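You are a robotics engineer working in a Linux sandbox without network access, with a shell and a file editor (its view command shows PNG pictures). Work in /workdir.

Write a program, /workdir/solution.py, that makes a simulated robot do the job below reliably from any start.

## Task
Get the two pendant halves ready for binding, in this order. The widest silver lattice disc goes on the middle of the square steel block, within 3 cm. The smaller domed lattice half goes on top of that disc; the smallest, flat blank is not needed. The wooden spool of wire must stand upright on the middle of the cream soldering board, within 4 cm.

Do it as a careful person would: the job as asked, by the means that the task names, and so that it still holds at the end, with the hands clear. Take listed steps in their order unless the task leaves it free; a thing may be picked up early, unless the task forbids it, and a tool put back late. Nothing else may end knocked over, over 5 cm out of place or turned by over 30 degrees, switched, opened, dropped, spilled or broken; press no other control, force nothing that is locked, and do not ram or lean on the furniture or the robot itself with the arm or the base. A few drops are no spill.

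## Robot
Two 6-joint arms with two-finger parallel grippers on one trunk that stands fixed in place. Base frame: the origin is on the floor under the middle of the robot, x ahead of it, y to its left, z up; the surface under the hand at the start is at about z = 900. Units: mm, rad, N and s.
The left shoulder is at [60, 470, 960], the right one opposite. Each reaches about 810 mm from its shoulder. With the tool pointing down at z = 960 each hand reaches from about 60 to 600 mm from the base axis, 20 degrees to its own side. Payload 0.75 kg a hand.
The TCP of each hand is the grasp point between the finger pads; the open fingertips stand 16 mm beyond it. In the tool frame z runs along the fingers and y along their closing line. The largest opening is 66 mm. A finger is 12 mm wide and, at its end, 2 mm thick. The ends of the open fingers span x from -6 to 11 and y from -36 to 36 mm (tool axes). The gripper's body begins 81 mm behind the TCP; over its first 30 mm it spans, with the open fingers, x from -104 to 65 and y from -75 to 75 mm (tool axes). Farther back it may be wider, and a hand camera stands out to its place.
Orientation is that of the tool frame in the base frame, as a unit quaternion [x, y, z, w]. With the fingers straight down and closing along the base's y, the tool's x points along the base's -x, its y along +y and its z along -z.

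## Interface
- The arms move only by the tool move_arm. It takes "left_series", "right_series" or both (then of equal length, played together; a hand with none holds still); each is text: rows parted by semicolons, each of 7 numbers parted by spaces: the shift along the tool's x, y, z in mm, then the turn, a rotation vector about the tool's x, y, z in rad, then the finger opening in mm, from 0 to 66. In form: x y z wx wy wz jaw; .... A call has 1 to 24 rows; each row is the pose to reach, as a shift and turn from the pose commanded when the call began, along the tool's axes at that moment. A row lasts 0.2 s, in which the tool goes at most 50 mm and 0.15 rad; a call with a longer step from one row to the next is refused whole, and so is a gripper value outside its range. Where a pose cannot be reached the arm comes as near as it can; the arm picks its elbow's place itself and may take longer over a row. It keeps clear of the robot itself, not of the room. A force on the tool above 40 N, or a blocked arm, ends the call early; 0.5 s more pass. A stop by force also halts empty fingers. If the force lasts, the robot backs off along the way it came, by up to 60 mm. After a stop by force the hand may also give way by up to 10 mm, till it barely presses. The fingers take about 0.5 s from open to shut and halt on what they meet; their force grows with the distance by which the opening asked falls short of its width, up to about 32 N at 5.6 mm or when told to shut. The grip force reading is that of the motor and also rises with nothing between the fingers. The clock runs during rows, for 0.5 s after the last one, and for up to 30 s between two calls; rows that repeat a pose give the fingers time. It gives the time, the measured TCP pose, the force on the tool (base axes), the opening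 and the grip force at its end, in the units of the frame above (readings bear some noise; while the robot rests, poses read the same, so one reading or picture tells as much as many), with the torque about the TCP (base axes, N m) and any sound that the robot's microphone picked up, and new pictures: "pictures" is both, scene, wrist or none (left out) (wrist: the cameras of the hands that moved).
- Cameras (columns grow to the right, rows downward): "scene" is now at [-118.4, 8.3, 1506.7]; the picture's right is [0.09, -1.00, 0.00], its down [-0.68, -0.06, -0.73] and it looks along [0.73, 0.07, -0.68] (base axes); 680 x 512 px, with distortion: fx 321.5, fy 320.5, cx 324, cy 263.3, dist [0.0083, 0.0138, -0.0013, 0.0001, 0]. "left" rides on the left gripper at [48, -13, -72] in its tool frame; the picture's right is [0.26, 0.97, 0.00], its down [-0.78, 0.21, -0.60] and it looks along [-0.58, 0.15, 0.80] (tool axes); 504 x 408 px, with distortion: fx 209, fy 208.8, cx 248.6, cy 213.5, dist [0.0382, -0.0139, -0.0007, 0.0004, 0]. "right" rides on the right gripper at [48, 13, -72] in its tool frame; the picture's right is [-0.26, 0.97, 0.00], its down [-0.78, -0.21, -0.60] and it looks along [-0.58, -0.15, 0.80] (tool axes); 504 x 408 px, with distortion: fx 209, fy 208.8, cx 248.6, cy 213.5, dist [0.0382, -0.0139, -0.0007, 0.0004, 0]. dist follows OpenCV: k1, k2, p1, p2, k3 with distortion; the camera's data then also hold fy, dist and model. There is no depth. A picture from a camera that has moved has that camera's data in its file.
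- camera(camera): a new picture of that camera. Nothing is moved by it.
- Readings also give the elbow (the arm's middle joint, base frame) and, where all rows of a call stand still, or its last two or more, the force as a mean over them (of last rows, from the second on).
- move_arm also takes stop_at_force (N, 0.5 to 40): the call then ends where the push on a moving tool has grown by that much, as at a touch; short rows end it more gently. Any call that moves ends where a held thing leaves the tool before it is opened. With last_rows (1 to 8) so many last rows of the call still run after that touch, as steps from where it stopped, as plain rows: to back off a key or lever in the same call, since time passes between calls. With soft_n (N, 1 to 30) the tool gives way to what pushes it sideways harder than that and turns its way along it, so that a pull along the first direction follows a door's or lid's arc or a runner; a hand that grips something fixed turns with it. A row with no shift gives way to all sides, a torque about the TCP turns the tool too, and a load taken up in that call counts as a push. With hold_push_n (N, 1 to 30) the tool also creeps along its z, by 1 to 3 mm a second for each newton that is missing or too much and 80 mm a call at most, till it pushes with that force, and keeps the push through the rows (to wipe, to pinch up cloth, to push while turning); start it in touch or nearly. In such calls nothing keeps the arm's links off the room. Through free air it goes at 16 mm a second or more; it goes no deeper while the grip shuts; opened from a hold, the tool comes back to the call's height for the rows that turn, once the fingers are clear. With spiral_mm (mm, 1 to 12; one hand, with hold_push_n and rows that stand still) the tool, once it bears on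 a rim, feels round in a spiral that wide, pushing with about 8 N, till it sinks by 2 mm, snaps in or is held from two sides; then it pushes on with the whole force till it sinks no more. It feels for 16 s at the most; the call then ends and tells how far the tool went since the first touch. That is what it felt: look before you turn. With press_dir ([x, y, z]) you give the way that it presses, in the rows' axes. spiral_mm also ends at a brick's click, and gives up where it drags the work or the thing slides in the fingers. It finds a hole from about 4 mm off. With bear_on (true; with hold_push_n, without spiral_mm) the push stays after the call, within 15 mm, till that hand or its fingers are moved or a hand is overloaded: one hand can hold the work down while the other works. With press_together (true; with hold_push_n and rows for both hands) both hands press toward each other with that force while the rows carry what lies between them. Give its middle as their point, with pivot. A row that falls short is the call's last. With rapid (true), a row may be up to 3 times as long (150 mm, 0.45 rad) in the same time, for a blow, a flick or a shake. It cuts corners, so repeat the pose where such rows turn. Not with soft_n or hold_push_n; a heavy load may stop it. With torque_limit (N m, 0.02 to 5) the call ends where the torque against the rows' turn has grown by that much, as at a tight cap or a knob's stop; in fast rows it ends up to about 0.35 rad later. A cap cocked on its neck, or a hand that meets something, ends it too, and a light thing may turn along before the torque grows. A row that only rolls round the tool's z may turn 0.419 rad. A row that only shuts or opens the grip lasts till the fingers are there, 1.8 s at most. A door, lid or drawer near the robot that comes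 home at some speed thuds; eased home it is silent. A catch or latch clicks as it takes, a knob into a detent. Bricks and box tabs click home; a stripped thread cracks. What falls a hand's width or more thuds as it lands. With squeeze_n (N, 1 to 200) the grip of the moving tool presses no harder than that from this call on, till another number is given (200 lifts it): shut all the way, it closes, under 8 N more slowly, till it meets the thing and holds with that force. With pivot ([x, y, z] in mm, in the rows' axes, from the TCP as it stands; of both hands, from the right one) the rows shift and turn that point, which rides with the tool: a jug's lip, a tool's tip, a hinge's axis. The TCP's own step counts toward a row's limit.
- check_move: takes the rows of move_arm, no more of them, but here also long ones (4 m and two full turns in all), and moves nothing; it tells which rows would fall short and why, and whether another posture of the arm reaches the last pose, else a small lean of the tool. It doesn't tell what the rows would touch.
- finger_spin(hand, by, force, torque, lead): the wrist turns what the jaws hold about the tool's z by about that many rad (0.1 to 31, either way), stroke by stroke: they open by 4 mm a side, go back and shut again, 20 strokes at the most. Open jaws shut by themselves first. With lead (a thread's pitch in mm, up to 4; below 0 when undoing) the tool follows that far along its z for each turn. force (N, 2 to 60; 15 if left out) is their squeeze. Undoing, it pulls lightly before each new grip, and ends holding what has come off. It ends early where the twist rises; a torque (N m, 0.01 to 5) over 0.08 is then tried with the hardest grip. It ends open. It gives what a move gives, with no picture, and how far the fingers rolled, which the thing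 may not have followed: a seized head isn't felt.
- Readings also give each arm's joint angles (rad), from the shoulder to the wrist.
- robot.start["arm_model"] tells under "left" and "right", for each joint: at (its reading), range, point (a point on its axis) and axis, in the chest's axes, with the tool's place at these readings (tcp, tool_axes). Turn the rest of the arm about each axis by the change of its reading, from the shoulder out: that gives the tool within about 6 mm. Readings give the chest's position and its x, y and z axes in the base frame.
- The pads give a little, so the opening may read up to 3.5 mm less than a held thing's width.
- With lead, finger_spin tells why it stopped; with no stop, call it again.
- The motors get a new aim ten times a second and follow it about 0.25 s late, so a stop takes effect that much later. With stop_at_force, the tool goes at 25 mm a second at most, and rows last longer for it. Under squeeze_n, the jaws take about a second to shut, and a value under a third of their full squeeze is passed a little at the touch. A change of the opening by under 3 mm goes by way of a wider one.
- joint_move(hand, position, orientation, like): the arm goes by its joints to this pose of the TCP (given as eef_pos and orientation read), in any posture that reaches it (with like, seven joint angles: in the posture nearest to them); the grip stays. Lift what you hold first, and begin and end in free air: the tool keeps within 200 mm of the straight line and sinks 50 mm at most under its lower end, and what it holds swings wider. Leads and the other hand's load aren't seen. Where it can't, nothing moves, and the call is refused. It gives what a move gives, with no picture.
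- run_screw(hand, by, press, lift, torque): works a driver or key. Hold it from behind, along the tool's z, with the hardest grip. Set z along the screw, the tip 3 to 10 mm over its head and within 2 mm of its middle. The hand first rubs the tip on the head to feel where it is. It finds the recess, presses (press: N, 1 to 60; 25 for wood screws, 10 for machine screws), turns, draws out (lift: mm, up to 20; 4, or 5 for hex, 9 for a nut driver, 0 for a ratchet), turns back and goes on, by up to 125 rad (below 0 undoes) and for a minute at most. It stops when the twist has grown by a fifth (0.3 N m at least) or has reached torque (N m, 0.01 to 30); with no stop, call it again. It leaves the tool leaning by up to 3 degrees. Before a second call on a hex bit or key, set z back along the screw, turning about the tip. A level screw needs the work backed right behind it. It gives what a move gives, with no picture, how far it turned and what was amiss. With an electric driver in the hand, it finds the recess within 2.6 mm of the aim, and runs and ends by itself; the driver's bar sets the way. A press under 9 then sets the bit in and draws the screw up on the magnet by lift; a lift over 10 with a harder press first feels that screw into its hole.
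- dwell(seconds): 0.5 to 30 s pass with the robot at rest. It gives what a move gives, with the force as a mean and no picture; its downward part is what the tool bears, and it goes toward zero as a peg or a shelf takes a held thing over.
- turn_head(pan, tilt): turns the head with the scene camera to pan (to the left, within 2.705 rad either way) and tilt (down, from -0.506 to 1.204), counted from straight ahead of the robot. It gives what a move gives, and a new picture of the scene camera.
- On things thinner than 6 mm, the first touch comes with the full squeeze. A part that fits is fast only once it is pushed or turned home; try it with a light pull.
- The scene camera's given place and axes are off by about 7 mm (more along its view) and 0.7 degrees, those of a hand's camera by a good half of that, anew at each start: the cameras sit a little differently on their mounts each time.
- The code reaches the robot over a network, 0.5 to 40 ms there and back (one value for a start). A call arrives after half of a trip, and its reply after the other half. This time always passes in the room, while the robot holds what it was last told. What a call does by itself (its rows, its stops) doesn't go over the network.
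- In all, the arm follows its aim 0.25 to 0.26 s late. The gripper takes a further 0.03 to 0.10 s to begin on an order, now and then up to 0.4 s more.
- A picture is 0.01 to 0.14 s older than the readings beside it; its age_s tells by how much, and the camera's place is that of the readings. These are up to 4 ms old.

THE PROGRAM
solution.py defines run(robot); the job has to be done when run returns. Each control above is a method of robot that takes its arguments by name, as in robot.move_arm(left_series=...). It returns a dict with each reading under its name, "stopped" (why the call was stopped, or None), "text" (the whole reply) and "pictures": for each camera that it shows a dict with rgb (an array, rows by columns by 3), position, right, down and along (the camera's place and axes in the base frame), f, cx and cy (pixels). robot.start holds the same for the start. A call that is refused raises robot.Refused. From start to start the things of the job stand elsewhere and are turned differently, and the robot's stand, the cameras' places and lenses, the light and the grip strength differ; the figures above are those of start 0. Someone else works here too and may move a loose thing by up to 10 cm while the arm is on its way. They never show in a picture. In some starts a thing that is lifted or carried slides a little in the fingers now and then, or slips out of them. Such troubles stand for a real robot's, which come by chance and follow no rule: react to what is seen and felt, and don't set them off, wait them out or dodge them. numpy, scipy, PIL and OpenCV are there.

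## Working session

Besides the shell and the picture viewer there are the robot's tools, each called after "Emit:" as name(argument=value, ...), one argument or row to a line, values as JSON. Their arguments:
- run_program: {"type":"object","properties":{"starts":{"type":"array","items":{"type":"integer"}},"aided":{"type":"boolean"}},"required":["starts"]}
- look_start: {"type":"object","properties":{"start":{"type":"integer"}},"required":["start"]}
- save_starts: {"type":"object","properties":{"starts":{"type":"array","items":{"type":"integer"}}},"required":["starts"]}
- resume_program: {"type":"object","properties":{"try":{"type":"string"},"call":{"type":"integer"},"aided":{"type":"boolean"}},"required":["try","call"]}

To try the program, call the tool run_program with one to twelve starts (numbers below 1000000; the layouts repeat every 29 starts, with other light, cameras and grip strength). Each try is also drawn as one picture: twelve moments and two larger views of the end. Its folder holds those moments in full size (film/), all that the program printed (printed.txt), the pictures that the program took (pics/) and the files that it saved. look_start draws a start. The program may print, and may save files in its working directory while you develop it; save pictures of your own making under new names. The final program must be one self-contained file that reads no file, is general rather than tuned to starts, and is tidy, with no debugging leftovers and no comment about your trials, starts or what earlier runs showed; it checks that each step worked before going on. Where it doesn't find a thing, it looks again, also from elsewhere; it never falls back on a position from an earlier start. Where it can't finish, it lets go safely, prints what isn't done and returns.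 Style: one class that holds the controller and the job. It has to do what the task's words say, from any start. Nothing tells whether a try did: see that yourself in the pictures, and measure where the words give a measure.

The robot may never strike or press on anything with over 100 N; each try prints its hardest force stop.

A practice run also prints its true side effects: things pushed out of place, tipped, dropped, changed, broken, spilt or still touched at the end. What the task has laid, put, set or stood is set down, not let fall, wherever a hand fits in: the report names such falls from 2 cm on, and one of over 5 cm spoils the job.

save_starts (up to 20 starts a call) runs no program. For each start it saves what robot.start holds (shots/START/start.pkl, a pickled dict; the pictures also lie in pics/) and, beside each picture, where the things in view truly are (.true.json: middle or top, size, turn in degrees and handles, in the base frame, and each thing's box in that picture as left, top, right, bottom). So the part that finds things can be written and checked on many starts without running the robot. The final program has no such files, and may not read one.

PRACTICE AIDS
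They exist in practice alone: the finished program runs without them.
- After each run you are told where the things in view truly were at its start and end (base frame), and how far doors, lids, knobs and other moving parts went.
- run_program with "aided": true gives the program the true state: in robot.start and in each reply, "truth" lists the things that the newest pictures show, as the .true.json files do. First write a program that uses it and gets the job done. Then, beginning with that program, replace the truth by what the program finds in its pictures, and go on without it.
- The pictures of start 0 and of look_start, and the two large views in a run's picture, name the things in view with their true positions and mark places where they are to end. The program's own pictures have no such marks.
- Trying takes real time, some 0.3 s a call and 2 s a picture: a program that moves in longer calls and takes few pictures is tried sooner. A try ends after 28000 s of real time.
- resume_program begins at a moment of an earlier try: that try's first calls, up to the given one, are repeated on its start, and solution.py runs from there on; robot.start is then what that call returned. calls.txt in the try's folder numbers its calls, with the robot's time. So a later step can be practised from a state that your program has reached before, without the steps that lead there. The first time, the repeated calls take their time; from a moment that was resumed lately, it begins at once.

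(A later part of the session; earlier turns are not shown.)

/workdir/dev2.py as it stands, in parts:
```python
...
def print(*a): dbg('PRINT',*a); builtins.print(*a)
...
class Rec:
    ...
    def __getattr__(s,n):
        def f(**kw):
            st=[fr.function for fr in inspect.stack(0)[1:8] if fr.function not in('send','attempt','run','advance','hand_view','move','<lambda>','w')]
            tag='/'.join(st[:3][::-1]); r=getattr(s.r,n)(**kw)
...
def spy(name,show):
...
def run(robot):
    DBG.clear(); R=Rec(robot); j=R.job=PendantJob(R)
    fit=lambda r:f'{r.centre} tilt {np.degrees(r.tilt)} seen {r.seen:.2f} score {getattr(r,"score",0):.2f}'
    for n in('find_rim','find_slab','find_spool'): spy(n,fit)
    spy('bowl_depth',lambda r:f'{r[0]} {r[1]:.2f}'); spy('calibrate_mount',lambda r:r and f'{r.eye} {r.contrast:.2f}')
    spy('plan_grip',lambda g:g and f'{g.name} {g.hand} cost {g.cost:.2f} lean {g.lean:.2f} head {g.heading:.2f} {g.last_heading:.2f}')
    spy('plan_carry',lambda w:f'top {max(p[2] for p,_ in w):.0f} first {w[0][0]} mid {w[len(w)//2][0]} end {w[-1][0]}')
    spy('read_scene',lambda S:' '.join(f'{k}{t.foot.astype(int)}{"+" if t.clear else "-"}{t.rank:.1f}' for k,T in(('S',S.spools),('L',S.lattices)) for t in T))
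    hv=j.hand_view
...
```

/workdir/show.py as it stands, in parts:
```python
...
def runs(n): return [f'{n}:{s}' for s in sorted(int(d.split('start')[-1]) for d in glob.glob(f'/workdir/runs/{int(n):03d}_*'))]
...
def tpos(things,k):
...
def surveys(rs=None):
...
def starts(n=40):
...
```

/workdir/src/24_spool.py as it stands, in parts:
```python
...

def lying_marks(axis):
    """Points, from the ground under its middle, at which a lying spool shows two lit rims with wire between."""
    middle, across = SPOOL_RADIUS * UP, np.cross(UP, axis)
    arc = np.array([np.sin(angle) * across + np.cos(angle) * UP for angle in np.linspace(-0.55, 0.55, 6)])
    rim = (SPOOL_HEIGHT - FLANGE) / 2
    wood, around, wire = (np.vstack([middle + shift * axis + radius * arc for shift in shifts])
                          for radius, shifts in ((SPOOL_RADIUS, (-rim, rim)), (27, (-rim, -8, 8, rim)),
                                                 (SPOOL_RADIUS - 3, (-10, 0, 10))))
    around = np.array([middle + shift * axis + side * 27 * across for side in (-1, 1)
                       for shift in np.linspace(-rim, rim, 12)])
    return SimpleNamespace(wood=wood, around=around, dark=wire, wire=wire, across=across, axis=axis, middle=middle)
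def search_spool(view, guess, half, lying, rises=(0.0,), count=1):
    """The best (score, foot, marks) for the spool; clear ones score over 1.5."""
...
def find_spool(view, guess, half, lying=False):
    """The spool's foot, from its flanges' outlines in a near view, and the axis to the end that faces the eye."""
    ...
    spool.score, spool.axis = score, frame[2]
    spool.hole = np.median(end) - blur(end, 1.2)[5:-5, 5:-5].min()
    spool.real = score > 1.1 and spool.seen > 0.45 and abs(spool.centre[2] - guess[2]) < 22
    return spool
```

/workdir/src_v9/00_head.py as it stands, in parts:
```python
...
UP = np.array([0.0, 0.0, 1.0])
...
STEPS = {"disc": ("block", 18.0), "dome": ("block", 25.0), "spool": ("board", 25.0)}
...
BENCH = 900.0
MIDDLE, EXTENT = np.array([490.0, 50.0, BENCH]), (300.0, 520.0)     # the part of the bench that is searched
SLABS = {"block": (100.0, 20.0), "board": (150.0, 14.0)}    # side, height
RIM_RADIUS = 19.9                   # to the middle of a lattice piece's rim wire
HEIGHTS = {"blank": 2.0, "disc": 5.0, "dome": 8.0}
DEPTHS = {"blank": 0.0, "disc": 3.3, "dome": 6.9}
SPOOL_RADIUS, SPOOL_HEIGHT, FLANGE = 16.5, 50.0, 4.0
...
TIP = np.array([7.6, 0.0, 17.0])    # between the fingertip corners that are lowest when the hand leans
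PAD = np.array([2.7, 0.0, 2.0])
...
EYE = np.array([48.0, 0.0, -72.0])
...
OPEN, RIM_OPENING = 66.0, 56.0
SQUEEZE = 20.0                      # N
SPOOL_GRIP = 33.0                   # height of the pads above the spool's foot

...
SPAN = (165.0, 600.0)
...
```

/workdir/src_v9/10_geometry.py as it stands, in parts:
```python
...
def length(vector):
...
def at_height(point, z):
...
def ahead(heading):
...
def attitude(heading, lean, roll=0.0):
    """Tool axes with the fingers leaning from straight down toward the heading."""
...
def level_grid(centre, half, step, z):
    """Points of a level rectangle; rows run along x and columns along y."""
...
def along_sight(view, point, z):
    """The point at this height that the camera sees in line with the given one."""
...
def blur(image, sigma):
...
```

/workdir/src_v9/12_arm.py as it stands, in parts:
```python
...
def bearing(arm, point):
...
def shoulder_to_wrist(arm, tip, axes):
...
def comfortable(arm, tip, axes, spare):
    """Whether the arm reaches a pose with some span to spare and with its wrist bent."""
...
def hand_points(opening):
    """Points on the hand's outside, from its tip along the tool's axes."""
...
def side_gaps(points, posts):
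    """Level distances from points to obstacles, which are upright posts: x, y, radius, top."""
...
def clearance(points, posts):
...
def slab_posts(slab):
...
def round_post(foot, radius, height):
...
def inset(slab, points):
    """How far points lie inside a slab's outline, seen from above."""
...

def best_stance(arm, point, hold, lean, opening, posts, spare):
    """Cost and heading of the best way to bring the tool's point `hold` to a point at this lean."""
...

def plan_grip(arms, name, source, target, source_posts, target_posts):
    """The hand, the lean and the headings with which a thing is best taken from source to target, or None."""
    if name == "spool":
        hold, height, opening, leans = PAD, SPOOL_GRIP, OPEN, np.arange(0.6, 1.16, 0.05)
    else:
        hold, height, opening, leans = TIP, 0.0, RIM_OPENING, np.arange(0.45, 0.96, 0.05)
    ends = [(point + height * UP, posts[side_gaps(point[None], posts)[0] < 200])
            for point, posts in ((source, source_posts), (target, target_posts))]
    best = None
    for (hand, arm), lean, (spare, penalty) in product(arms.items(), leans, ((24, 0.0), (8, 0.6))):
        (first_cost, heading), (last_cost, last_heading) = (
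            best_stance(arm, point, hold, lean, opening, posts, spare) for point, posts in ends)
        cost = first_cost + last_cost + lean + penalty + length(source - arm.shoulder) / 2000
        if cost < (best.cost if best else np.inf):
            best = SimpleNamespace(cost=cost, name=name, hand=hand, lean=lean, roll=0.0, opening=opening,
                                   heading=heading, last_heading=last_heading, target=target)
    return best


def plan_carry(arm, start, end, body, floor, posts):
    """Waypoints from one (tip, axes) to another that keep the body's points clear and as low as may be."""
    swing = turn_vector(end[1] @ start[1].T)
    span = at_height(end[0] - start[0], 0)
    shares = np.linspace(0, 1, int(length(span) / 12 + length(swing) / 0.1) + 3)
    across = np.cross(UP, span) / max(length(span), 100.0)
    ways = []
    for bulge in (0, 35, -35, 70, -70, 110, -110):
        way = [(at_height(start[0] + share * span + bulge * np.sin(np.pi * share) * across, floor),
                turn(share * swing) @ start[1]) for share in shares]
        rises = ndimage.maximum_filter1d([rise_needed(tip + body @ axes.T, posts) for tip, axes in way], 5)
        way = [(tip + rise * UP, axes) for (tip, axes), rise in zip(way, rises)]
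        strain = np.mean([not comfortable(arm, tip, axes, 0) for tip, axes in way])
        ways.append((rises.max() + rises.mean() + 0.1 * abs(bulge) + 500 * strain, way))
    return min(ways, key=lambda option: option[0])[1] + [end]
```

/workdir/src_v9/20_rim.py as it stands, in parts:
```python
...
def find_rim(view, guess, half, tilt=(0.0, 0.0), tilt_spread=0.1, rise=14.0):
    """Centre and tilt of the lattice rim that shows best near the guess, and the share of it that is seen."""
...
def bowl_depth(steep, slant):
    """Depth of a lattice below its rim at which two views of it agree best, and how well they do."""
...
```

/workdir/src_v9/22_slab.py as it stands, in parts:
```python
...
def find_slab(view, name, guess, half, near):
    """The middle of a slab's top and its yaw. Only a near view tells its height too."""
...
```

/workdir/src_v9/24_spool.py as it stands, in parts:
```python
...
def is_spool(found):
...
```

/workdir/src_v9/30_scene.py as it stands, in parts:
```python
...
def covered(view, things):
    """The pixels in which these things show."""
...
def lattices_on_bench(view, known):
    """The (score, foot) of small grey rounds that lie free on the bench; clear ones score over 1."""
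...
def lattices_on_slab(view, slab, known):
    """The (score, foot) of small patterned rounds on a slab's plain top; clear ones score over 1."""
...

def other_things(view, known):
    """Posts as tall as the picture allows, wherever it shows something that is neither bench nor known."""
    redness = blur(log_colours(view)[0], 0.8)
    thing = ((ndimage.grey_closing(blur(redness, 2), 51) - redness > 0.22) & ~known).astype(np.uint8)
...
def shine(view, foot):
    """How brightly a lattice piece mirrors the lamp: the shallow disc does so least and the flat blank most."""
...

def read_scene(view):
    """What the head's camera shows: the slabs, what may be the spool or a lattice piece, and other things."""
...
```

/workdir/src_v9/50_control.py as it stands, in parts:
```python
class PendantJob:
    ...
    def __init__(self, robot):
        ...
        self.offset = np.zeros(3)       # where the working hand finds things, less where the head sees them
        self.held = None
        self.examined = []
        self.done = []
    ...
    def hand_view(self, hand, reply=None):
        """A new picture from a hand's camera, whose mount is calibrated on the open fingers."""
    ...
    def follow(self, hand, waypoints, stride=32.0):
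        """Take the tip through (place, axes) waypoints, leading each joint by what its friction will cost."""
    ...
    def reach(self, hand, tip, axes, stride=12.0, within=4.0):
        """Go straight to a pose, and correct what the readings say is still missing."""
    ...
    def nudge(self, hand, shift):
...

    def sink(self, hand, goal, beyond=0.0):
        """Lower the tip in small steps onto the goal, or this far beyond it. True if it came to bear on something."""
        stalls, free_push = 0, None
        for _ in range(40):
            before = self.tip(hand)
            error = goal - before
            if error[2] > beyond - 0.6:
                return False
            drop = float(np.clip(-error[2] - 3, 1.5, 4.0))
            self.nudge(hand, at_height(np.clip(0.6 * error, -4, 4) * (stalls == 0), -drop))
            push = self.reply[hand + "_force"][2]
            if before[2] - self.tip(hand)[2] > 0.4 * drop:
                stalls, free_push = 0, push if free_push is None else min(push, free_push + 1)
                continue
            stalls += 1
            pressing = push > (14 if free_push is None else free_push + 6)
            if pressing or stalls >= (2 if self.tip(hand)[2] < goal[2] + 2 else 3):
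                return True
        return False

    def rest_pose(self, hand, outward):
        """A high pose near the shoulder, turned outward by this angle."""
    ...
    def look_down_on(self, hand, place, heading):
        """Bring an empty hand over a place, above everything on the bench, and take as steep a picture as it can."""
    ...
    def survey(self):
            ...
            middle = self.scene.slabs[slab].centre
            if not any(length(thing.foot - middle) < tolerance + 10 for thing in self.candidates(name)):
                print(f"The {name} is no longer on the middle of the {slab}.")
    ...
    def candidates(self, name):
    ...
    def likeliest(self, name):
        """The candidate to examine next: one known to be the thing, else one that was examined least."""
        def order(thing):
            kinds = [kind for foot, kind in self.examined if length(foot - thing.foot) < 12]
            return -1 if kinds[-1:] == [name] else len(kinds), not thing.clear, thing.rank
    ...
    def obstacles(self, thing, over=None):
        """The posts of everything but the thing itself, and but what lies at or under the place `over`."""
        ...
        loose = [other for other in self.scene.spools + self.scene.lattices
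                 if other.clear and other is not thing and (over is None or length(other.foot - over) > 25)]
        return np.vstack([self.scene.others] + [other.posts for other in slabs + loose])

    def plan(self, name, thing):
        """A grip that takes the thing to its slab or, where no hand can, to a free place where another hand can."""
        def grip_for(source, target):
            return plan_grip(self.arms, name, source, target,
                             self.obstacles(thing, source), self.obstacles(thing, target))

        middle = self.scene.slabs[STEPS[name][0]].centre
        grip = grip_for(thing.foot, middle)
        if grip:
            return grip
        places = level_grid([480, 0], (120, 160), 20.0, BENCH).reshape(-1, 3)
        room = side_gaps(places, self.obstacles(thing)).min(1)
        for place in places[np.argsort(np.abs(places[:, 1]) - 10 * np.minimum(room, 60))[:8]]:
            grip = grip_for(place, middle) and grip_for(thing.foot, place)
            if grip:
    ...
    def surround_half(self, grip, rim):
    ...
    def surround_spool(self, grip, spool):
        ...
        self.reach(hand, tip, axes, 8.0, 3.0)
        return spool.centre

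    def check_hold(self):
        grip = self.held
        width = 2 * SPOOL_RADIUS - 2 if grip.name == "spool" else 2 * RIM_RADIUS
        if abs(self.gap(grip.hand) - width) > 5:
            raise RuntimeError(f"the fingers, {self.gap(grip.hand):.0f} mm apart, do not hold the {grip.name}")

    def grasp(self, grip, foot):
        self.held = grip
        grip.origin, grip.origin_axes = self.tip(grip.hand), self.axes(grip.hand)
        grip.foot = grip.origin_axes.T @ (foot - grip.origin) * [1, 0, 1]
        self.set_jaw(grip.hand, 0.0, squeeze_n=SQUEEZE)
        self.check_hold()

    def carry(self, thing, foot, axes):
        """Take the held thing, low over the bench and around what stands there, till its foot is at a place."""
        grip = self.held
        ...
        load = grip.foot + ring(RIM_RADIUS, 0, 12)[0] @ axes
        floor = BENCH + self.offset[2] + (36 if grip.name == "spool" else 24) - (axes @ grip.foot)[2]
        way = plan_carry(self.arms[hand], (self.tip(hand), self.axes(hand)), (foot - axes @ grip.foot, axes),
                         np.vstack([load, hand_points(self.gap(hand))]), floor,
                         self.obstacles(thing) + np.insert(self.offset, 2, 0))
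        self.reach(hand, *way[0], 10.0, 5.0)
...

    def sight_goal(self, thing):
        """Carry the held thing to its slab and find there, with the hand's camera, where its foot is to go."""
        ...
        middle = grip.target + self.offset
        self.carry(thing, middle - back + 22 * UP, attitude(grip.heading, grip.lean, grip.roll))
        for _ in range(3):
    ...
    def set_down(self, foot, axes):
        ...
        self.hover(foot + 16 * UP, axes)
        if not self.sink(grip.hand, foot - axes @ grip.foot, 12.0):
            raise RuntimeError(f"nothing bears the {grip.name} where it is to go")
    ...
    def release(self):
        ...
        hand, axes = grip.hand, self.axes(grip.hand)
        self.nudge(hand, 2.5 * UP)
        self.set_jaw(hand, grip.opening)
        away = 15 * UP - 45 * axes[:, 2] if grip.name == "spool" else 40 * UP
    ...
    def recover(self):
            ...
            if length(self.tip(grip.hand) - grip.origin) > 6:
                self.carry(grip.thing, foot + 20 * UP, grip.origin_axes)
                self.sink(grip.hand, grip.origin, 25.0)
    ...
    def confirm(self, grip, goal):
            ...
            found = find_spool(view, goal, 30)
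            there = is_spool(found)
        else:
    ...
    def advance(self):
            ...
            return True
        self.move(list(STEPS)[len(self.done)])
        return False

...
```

```bash
cd /workdir && cat > edit1.py <<'E'
import re
def sub(path,old,new,cnt=1):
    s=open(path).read(); assert s.count(old)>=1,(path,old[:60]); assert cnt==0 or s.count(old)==cnt,(path,old[:60],s.count(old)); open(path,'w').write(s.replace(old,new))
def func(path,name,new):
    """replace def name (top-level or method) by new text"""
    s=open(path).read(); m=re.search(r'^( *)def %s\(.*?(?=^\1(?:def |# ---)|^\S|\Z)'%name if False else r'^( *)def %s\('%name,s,re.M); ind=m[1]
    lines=s[m.start():].split('\n'); n=1
    while n<len(lines) and (lines[n]=='' or lines[n].startswith(ind+' ')): n+=1
    while lines[n-1]=='': n-=1
    open(path,'w').write(s[:m.start()]+new.strip('\n')+'\n'+'\n'.join(lines[n:]))
E
cat > e1.py <<'E'
from edit1 import *
H,A,S,C,P='src/00_head.py','src/12_arm.py','src/30_scene.py','src/50_control.py','src/24_spool.py'
sub(H,"SPOOL_GRIP = 33.0 ","RAISING_LEAN = 0.95                 # a quarter turn back from it still keeps the hand off the bench\nSPOOL_GRIP = 33.0 ")
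func(P,'lying_marks','''
def lying_marks(axis):
    """Points, from the ground under its middle, at which a lying spool shows two lit rims with wire between."""
    middle, across, rim = SPOOL_RADIUS * UP, np.cross(UP, axis), (SPOOL_HEIGHT - FLANGE) / 2
    arc = np.array([np.sin(angle) * across + np.cos(angle) * UP for angle in np.linspace(-0.55, 0.55, 6)])
    wood = middle + np.vstack([shift * axis + SPOOL_RADIUS * arc for shift in (-rim, rim)])
    wire = middle + np.vstack([shift * axis + (SPOOL_RADIUS - 3) * arc for shift in (-10, 0, 10)])
    around = middle + np.vstack([np.linspace(-rim * axis, rim * axis, 12) + side * across for side in (-27, 27)])
    return SimpleNamespace(wood=wood, around=around, dark=wire, wire=wire, across=across, axis=axis, middle=middle)
''')
func(A,'best_stance','''
def nearby(point, posts):
    return posts[side_gaps(point[None], posts)[0] < 200]


def free_places(posts):
    places = level_grid([430, 0], (150, 420), 30.0, BENCH).reshape(-1, 3)
    return places[side_gaps(places, posts).min(1) > 42]


def stance_cost(arm, point, hold, axes, opening, posts):
    """How stretched and how hemmed in the arm is with the tool's point `hold` at a point."""
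    tip = point + axes @ (TIP - hold)
    if not (comfortable(arm, tip, axes, 8) and comfortable(arm, tip + 35 * UP, axes, 2)):
        return np.inf
    stretch = length(shoulder_to_wrist(arm, tip, axes)) - (SPAN[1] - 50)
    room = clearance(tip + hand_points(opening) @ axes.T, posts)
    return (max(stretch, 0) / 55) ** 2 + (max(16 - room, 0) / 12) ** 2


def best_stance(arm, point, hold, lean, opening, posts):
    """Cost and heading of the best stance at this lean."""
    straight = bearing(arm, point)
    return min((0.5 * abs(swing) + stance_cost(arm, point, hold, attitude(straight + swing, lean), opening, posts),
                straight + swing) for swing in (0, 0.25, -0.25, 0.5, -0.5, 0.8, -0.8, 1.1, -1.1))
''')
func(A,'plan_grip','''
def plan_grip(arms, name, source, target, source_posts, target_posts):
    """The hand, the lean and the headings with which a thing is best taken from source to target, or None."""
    if name == "spool":
        hold, height, opening, leans = PAD, SPOOL_GRIP, OPEN, np.arange(0.6, 1.16, 0.05)
    else:
        hold, height, opening, leans = TIP, 0.0, RIM_OPENING, np.arange(0.45, 0.96, 0.05)
    ends = [(source + height * UP, nearby(source, source_posts)), (target + height * UP, nearby(target, target_posts))]
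    least, best = np.inf, None
    for (hand, arm), lean in product(arms.items(), leans):
        (first_cost, heading), (last_cost, last_heading) = (
            best_stance(arm, point, hold, lean, opening, posts) for point, posts in ends)
        cost = first_cost + last_cost + lean + length(source - arm.shoulder) / 2000
        if cost < least:
            least, best = cost, SimpleNamespace(name=name, hand=hand, opening=opening, heading=heading, lean=lean,
                                                roll=0.0, target=target, last_heading=last_heading, tumble=0.0)
    return best


def plan_lying_grip(arms, spool, footward, posts):
    """A grip across a lying spool, or None. One that leans far toward the spool's foot can stand it up."""
    middle, posts = spool.foot + SPOOL_RADIUS * UP, nearby(spool.foot, posts)
    least, best = np.inf, None
    for (hand, arm), way, skew, lean in product(arms.items(), (spool.axis, -spool.axis), (0, 0.15, -0.15, 0.3, -0.3),
                                                (RAISING_LEAN, 0.8, 0.65, 0.5, 0.3)):
        heading = np.arctan2(way[1], way[0]) + skew
        cost = stance_cost(arm, middle, PAD, attitude(heading, lean), OPEN, posts) + abs(skew) + 0.2 * lean
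        cost += 1.2 * (lean < RAISING_LEAN or way @ footward < 0) - 0.2 * way @ ahead(bearing(arm, middle))
        if cost < least:
            least, best = cost, SimpleNamespace(name="spool", hand=hand, opening=OPEN, heading=heading, lean=lean,
                                                roll=0.0)
    return best


def plan_raising(arm, grip, source, toward_foot, posts):
    """Give a lying spool's grip its target: upright where the grip allows it, else lying so that the next does."""
    grip.tumble = np.pi / 2 * (toward_foot and grip.lean == RAISING_LEAN)
    least = np.inf
    for place in free_places(posts):
        middle, near = place + SPOOL_RADIUS * UP, nearby(place, posts)
        for heading in bearing(arm, place) + np.linspace(-np.pi / 2, np.pi / 2, 9):
            stances = [attitude(heading + leeway, grip.lean - grip.tumble) for leeway in (-0.2, 0.2)]
            if not grip.tumble:
                stances += [attitude(heading + leeway + np.pi * (not toward_foot), RAISING_LEAN)
                            for leeway in (-0.2, 0.2)]
            cost = 3 * sum(stance_cost(arm, middle, PAD, axes, OPEN, near) for axes in stances)
            cost += (length(place - source) + abs(place[1])) / 1000 + 0.1 * abs(heading - grip.heading)
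            if cost < least:
                least, grip.target, grip.last_heading = cost, place, heading
    return least < np.inf
''')
sub(A,'''    """Waypoints from one (tip, axes) to another that keep the body's points clear and as low as may be."""''','''    """Waypoints from one (tip, axes) to another that keep the body clear, and as near the floor as may be."""''')
sub(A,'''        rises = ndimage.maximum_filter1d([rise_needed''','''        way = [(tip - (body @ axes[2]).min() * UP, axes) for tip, axes in way]
        rises = ndimage.maximum_filter1d([rise_needed''')
func(S,'read_scene','''
def spools_in_scene(view, slabs):
    """What may be the spool, standing or lying; only the best of them can count as clear."""
    spools = []
    for lying, height in ((False, SPOOL_HEIGHT), (True, 2 * SPOOL_RADIUS)):
        for score, foot, marks in search_spool(view, MIDDLE, EXTENT, lying, count=3):
            for slab in slabs:
                raised = along_sight(view, foot + height * UP, slab.centre[2] + height)
                if inset(slab, raised) > 0:
                    foot = raised - height * UP
            posts = np.vstack([round_post(foot + end * lying * marks.axis, SPOOL_RADIUS, height) for end in (-12, 12)])
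            if score > 1.0:
                spools.append(SimpleNamespace(foot=foot, lying=lying, axis=marks.axis, clear=False, rank=-score,
                                              posts=posts))
    for best in sorted(spools, key=lambda spool: spool.rank)[:1]:
        best.clear = best.rank < -1.5
    return spools


def read_scene(view):
    """What the head's camera shows: the slabs, and what may be the spool or a lattice piece."""
    slabs = {name: find_slab(view, name, MIDDLE + height * UP, EXTENT, False) for name, (_, height) in SLABS.items()}
    for slab in slabs.values():
        slab.posts = slab_posts(slab)
    spools = spools_in_scene(view, slabs.values())
    behind_spool = covered(view, [spool for spool in spools if spool.clear])
    known = behind_spool | covered(view, slabs.values())
    found = lattices_on_bench(view, known)
    for slab in slabs.values():
        found += lattices_on_slab(view, slab, behind_spool)
    lattices = [SimpleNamespace(foot=foot, lying=False, clear=score > 1, rank=shine(view, foot), score=score,
                                posts=round_post(foot, RIM_RADIUS + 1, HEIGHTS["dome"]))
                for score, foot in found if score > 0.6]
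    known |= covered(view, [lattice for lattice in lattices if lattice.clear])
    return SimpleNamespace(view=view, slabs=slabs, spools=spools, lattices=lattices, known=known)
''')
func(C,'sink','''
    def sink(self, hand, goal, beyond=0.0):
        """Lower the tip in small steps onto the goal, or this far beyond it. True if it came to bear on something.

        The tip bears when it stays behind the command; above the goal that may just be the joints' friction.
        """
        slack, sliding = 0.0, False
        for _ in range(60):
            before = self.tip(hand)
            error = goal - before
            if error[2] > beyond - 0.6:
                break
            drop = float(np.clip(abs(error[2]) - 3, 1.5, 4.0 if error[2] < 0 else 2.5))
            self.nudge(hand, at_height(np.clip(0.6 * error, -4, 4) * (slack == 0), -drop))
            followed = before[2] - self.tip(hand)[2] > 0.4 * drop
            slack, sliding = 0.0 if followed else slack + drop, sliding or followed
            if self.reply[hand + "_force"][2] > BEARING or slack > (5 if sliding and error[2] > -4 else 22):
                self.nudge(hand, min(slack + 2, 7) * UP)
                return True
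        return False
''')
sub(H,"SQUEEZE = 20.0                      # N\n","SQUEEZE, BEARING = 20.0, 14.0       # N: the grip, and an upward push that friction alone does not give\n")
sub(C,"        self.nudge(hand, 2.5 * UP)\n","")
sub(C,"        self.held = None\n        self.examined = []","        self.footward = np.zeros(3)     # which way the foot of a lying spool points, where that is known\n        self.held = None\n        self.examined = []")
sub(C,'''            if not any(length(thing.foot - middle) < tolerance + 10 for thing in self.candidates(name)):''','''            if all(thing.lying or length(thing.foot - middle) > tolerance + 10 for thing in self.candidates(name)):''')
sub(C,'''kinds = [kind for foot, kind in self.examined if length(foot - thing.foot) < 12]''','''kinds = [seen.kind for seen in self.examined
                     if seen.lying == thing.lying and length(seen.foot - thing.foot) < 12]''')
sub(C,'''                 if other.clear and other is not thing and (over is None or length(other.foot - over) > 25)]
        return np.vstack([self.scene.others] + [other.posts for other in slabs + loose])''','''                 if other.clear and length(other.foot - thing.foot) > 30
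                 and (over is None or length(other.foot - over) > 25)]
        return np.vstack([thing.others] + [other.posts for other in slabs + loose])''')
func(C,'plan','''
    def plan(self, name, thing):
        """A grip that takes the thing to its slab or, where no hand can, to a free place where another hand can."""
        def grip_for(source, target):
            return plan_grip(self.arms, name, source, target,
                             self.obstacles(thing, source), self.obstacles(thing, target))

        if thing.lying:
            return plan_lying_grip(self.arms, thing, self.footward, self.obstacles(thing, thing.foot))
        middle = self.scene.slabs[STEPS[name][0]].centre
        places = sorted(free_places(self.obstacles(thing)), key=lambda place: length(place - middle))
        relays = (grip_for(thing.foot, place) for place in places[:40] if grip_for(place, middle))
        return grip_for(thing.foot, middle) or next(filter(None, relays), None)
''')
func(C,'examine','''
    def examine_half(self, grip, thing):
        """What kind of lattice piece a candidate is, by two near looks, and its rim."""
        hand, axes = grip.hand, attitude(grip.heading, grip.lean)
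        steep = find_rim(self.look_down_on(hand, thing.foot, grip.heading), thing.foot + 5 * UP, 44)
        if steep.seen < 0.4:
            return None, steep
        self.follow(hand, [(steep.centre + rise * UP, axes) for rise in (70, 38)], 20.0)
        slant = find_rim(self.hand_view(hand), steep.centre, 18, steep.tilt)
        depth, agreement = bowl_depth(steep, slant)
        if slant.seen < 0.4 or agreement < 0.3:
            return None, slant
        slant.upturned = depth < 0
        return min(DEPTHS, key=lambda kind: abs(DEPTHS[kind] - abs(depth))), slant

    def examine_spool(self, grip, thing):
        """Whether a candidate is the spool, by two near looks, and its outline."""
        hand, axes = grip.hand, attitude(grip.heading, grip.lean)
        spool = find_spool(self.look_down_on(hand, thing.foot + 25 * UP, grip.heading), thing.foot, 44, thing.lying)
        if spool.real:
            eye = axes @ (EYE - TIP)
            if thing.lying:
                tip = at_height(spool.centre - 85 * ahead(grip.heading) - eye, spool.centre[2] + 55)
            else:
                tip = at_height(spool.centre - 45 * axes[:, 2], spool.centre[2] + 105 - eye[2])
            self.follow(hand, [(tip, axes)], 20.0)
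            spool = find_spool(self.hand_view(hand), spool.centre, 20, thing.lying)
        return "spool" if spool.real else None, spool
''')
sub(C,'''        return spool.centre

    def check_hold''','''        return spool.centre

    def surround_lying_spool(self, grip, spool):
        """Settle where a lying spool goes and bring the fingers down beside it; gives the point it will rest on."""
        hand, axes, middle = grip.hand, attitude(grip.heading, grip.lean), spool.centre + SPOOL_RADIUS * UP
        if not plan_raising(self.arms[hand], grip, spool.centre, spool.hole, self.obstacles(grip.thing)):
            raise RuntimeError("there is no room to stand the spool up")
        self.footward = ahead(grip.last_heading) * (0 if grip.tumble else 1 if spool.hole else -1)
        tip = middle + axes @ (TIP - PAD) + 2 * UP
        self.follow(hand, [(tip + 45 * UP, axes)], 16.0)
        self.reach(hand, tip + 25 * UP, axes, 8.0)
        self.sink(hand, tip)
        if length(self.tip(hand) - tip) > 7:
            raise RuntimeError("the fingers did not get down around the spool")
        return middle + SPOOL_HEIGHT / 2 * ahead(grip.heading) if grip.tumble else spool.centre

    def check_hold''')
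sub(C,'''        floor = BENCH + self.offset[2] + (36 if grip.name == "spool" else 24) - (axes @ grip.foot)[2]''','''        floor = BENCH + self.offset[2] + 24''')
sub(C,"grip.foot, 12.0):","grip.foot, 30.0):")
sub(C,"there = is_spool(found)","there = found.real")
func(C,'move','''
    def pick_up(self, name):
        thing = self.likeliest(name)
        thing.kind, thing.others = None, other_things(self.scene, thing)
        self.examined.append(thing)
        grip = self.plan(name, thing)
        if not grip:
            raise RuntimeError(f"no hand can take the {name} from {thing.foot[:2].round()} to its place")
        grip.thing = thing
        thing.kind, outline = (self.examine_spool if name == "spool" else self.examine_half)(grip, thing)
        if thing.kind != name:
            raise RuntimeError(f"looking for the {name} at {thing.foot[:2].round()} showed {thing.kind or 'nothing'}")
        if name == "spool":
            foot = (self.surround_lying_spool if thing.lying else self.surround_spool)(grip, outline)
        else:
            foot = self.surround_half(grip, outline)
        self.offset = np.clip((outline.centre if thing.lying else foot) - thing.foot, [-25, -25, -12], [25, 25, 12])
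        self.grasp(grip, foot)

    def put_down(self):
        grip = self.held
        grip.heading, grip.lean = grip.last_heading, grip.lean - grip.tumble
        if grip.target[2] == BENCH:
            goal, axes = grip.target + self.offset, attitude(grip.heading, grip.lean, grip.roll)
            self.carry(goal + 24 * UP, axes)
            self.set_down(goal, axes)
        else:
            goal, axes = self.sight_goal()
            self.set_down(goal, axes)
            self.confirm(grip, goal)
''')
sub(C,"        self.move(list(STEPS)[len(self.done)])\n","        self.pick_up(list(STEPS)[len(self.done)])\n        self.put_down()\n")
sub(C,"def carry(self, thing, foot","def carry(self, foot"); sub(C,"self.obstacles(thing) + np.insert","self.obstacles(grip.thing) + np.insert")
sub(C,"self.carry(thing, ","self.carry(",0); sub(C,"self.carry(grip.thing, ","self.carry("); sub(C,"def sight_goal(self, thing)","def sight_goal(self)")
sub(S,'''def other_things(view, known):
    """Posts as tall as the picture allows, wherever it shows something that is neither bench nor known."""
''','''def other_things(scene, wanted):
    """Posts as tall as the picture allows, wherever it shows something that is not bench, known or wanted."""
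    view, known = scene.view, scene.known | covered(scene.view, [wanted])
''')
sub(P,"    spool.hole = np.median(end) - blur(end, 1.2)[5:-5, 5:-5].min()\n","    spool.dip = np.median(end) - blur(end, 1.2)[5:-5, 5:-5].min()\n    spool.hole = spool.dip > 0.3\n")
D='dev2.py'
sub(D,"""score {getattr(r,"score",0):.2f}'""","""score {getattr(r,"score",0):.2f}'+(f' dip {r.dip:.2f} {r.axis}' if hasattr(r,'dip') else '')""")
sub(D,"cost {g.cost:.2f} lean","cost - lean")
sub(D,"    spy('plan_carry'","    spy('plan_lying_grip',lambda g:g and f'{g.hand} lean {g.lean:.2f} head {g.heading:.2f}')\n    spy('plan_carry'")
sub(D,"f'{k}{t.foot","f'{\"Y\" if t.lying else k}{t.foot")
sub(D,"'move','<lambda>'","'pick_up','put_down','<lambda>'")
E
python3 e1.py; cat > hook_tip.py <<'E'
def hook(j,R):
    STEPS.pop('disc',None); STEPS.pop('dome',None)
    mode=int(abs(R.start['left_eef_pos'][0]+R.start['right_eef_pos'][2])*10+0.5)%4
    put=j.put_down
    def tipped():
        j.put_down=put; g=j.held; h=g.hand
        print('mode',mode)
        if mode>=2:
            g.heading=g.last_heading; goal,axes=j.sight_goal(); j.hover(goal+10*UP,axes)
        else:
            goal=j.tip(h)+j.axes(h)@g.foot; j.hover(goal+12*UP,j.axes(h))
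        lean=g.lean-0.62 if mode%2 or g.lean>0.72 else g.lean+0.6
        axes=attitude(g.heading,lean); j.reach(h,goal+(16 if lean<g.lean else 26)*UP-axes@g.foot,axes); j.release()
    j.put_down=tipped
E
bash build.sh dev2.py hook_tip.py
cat > t22.py <<'E'
from show import *
# candidate scores in first surveys
import collections
F=[];T=[];YS=[]
for v in list(starts(29))+list(surveys(runs(9))):
    t=time.time(); S=read_scene(v); dt=time.time()-t
    tr=v.truth
    real=[tpos(tr,k) for k in('disc','dome','blank')]
    for l in S.lattices:
        ok=any(p is not None and length((p-l.foot)[:2])<35 for p in real)
        (T if ok else F).append((round(l.score,2),v.name,tuple(l.foot[:2].astype(int))))
    sp=tpos(tr,'spool')
    g=lambda ly,near:max([-s.rank for s in S.spools if s.lying==ly and (length((sp-s.foot)[:2])<50)==near] or [0])
    YS.append((g(False,True),g(True,True),g(False,False),g(True,False)))
print(dt); print('true',sorted(T)[:6]); print('false',sorted(F)[::-1][:10]); YS=np.array(YS); np.set_printoptions(precision=2); print(YS.min(0),YS.max(0),np.median(YS,0),(YS[:,0]-YS[:,1:].max(1)).min())
E
python3 t22.py | sed 's/np.int64//g'
```

```text
unused ['NAMES', 'hook'] long []
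missing attrs [] unused methods []
1.8774337768554688
true [(0.85, 's28', ((562), (-470))), (1.15, 's24', ((416), (324))), (1.16, 's17', ((446), (146))), (1.25, 's16', ((332), (300))), (1.25, 's21', ((270), (326))), (1.28, '9:2', ((442), (284)))]
false [(2.96, 's12', ((514), (-160))), (2.87, 's4', ((509), (222))), (2.82, 's3', ((490), (234))), (2.76, 's13', ((464), (136))), (2.76, 's12', ((446), (-212))), (2.65, 's18', ((427), (-183))), (2.4, 's28', ((542), (9))), (2.14, 's23', ((562), (218))), (2.13, 's13', ((514), (142))), (2.1, 's22', ((455), (-233)))]
[0. 0. 0. 0.] [2.48 2.14 1.7  2.05] [2.06 1.58 1.05 1.44] -1.913380742073059
```

```bash
cd /workdir && sed -i 's/list(starts(29))+list(surveys(runs(9)))/surveys(runs(5)+runs(6)+runs(9))/' t22.py && python3 t22.py | sed 's/np.int64//g'
```

```text
2.0183327198028564
true [(1.23, '6:2', ((442), (286))), (1.25, '6:0', ((464), (316))), (1.28, '9:2', ((442), (284))), (1.32, '6:9', ((274), (264))), (1.32, '9:9', ((274), (264))), (1.34, '9:8', ((366), (328)))]
false [(1.66, '5:1', ((496), (-390))), (1.65, '9:1', ((496), (-390))), (1.62, '6:3', ((564), (-338))), (1.58, '9:3', ((564), (-340))), (1.58, '6:5', ((658), (478))), (1.58, '6:12', ((718), (536))), (1.56, '9:9', ((512), (-328))), (1.56, '6:9', ((512), (-328))), (1.54, '9:2', ((594), (-404))), (1.54, '9:17', ((698), (484)))]
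[1.72 1.32 0.   1.3 ] [2.47 2.09 1.39 2.05] [2.12 1.73 1.06 1.53] -0.0816807746887207
```

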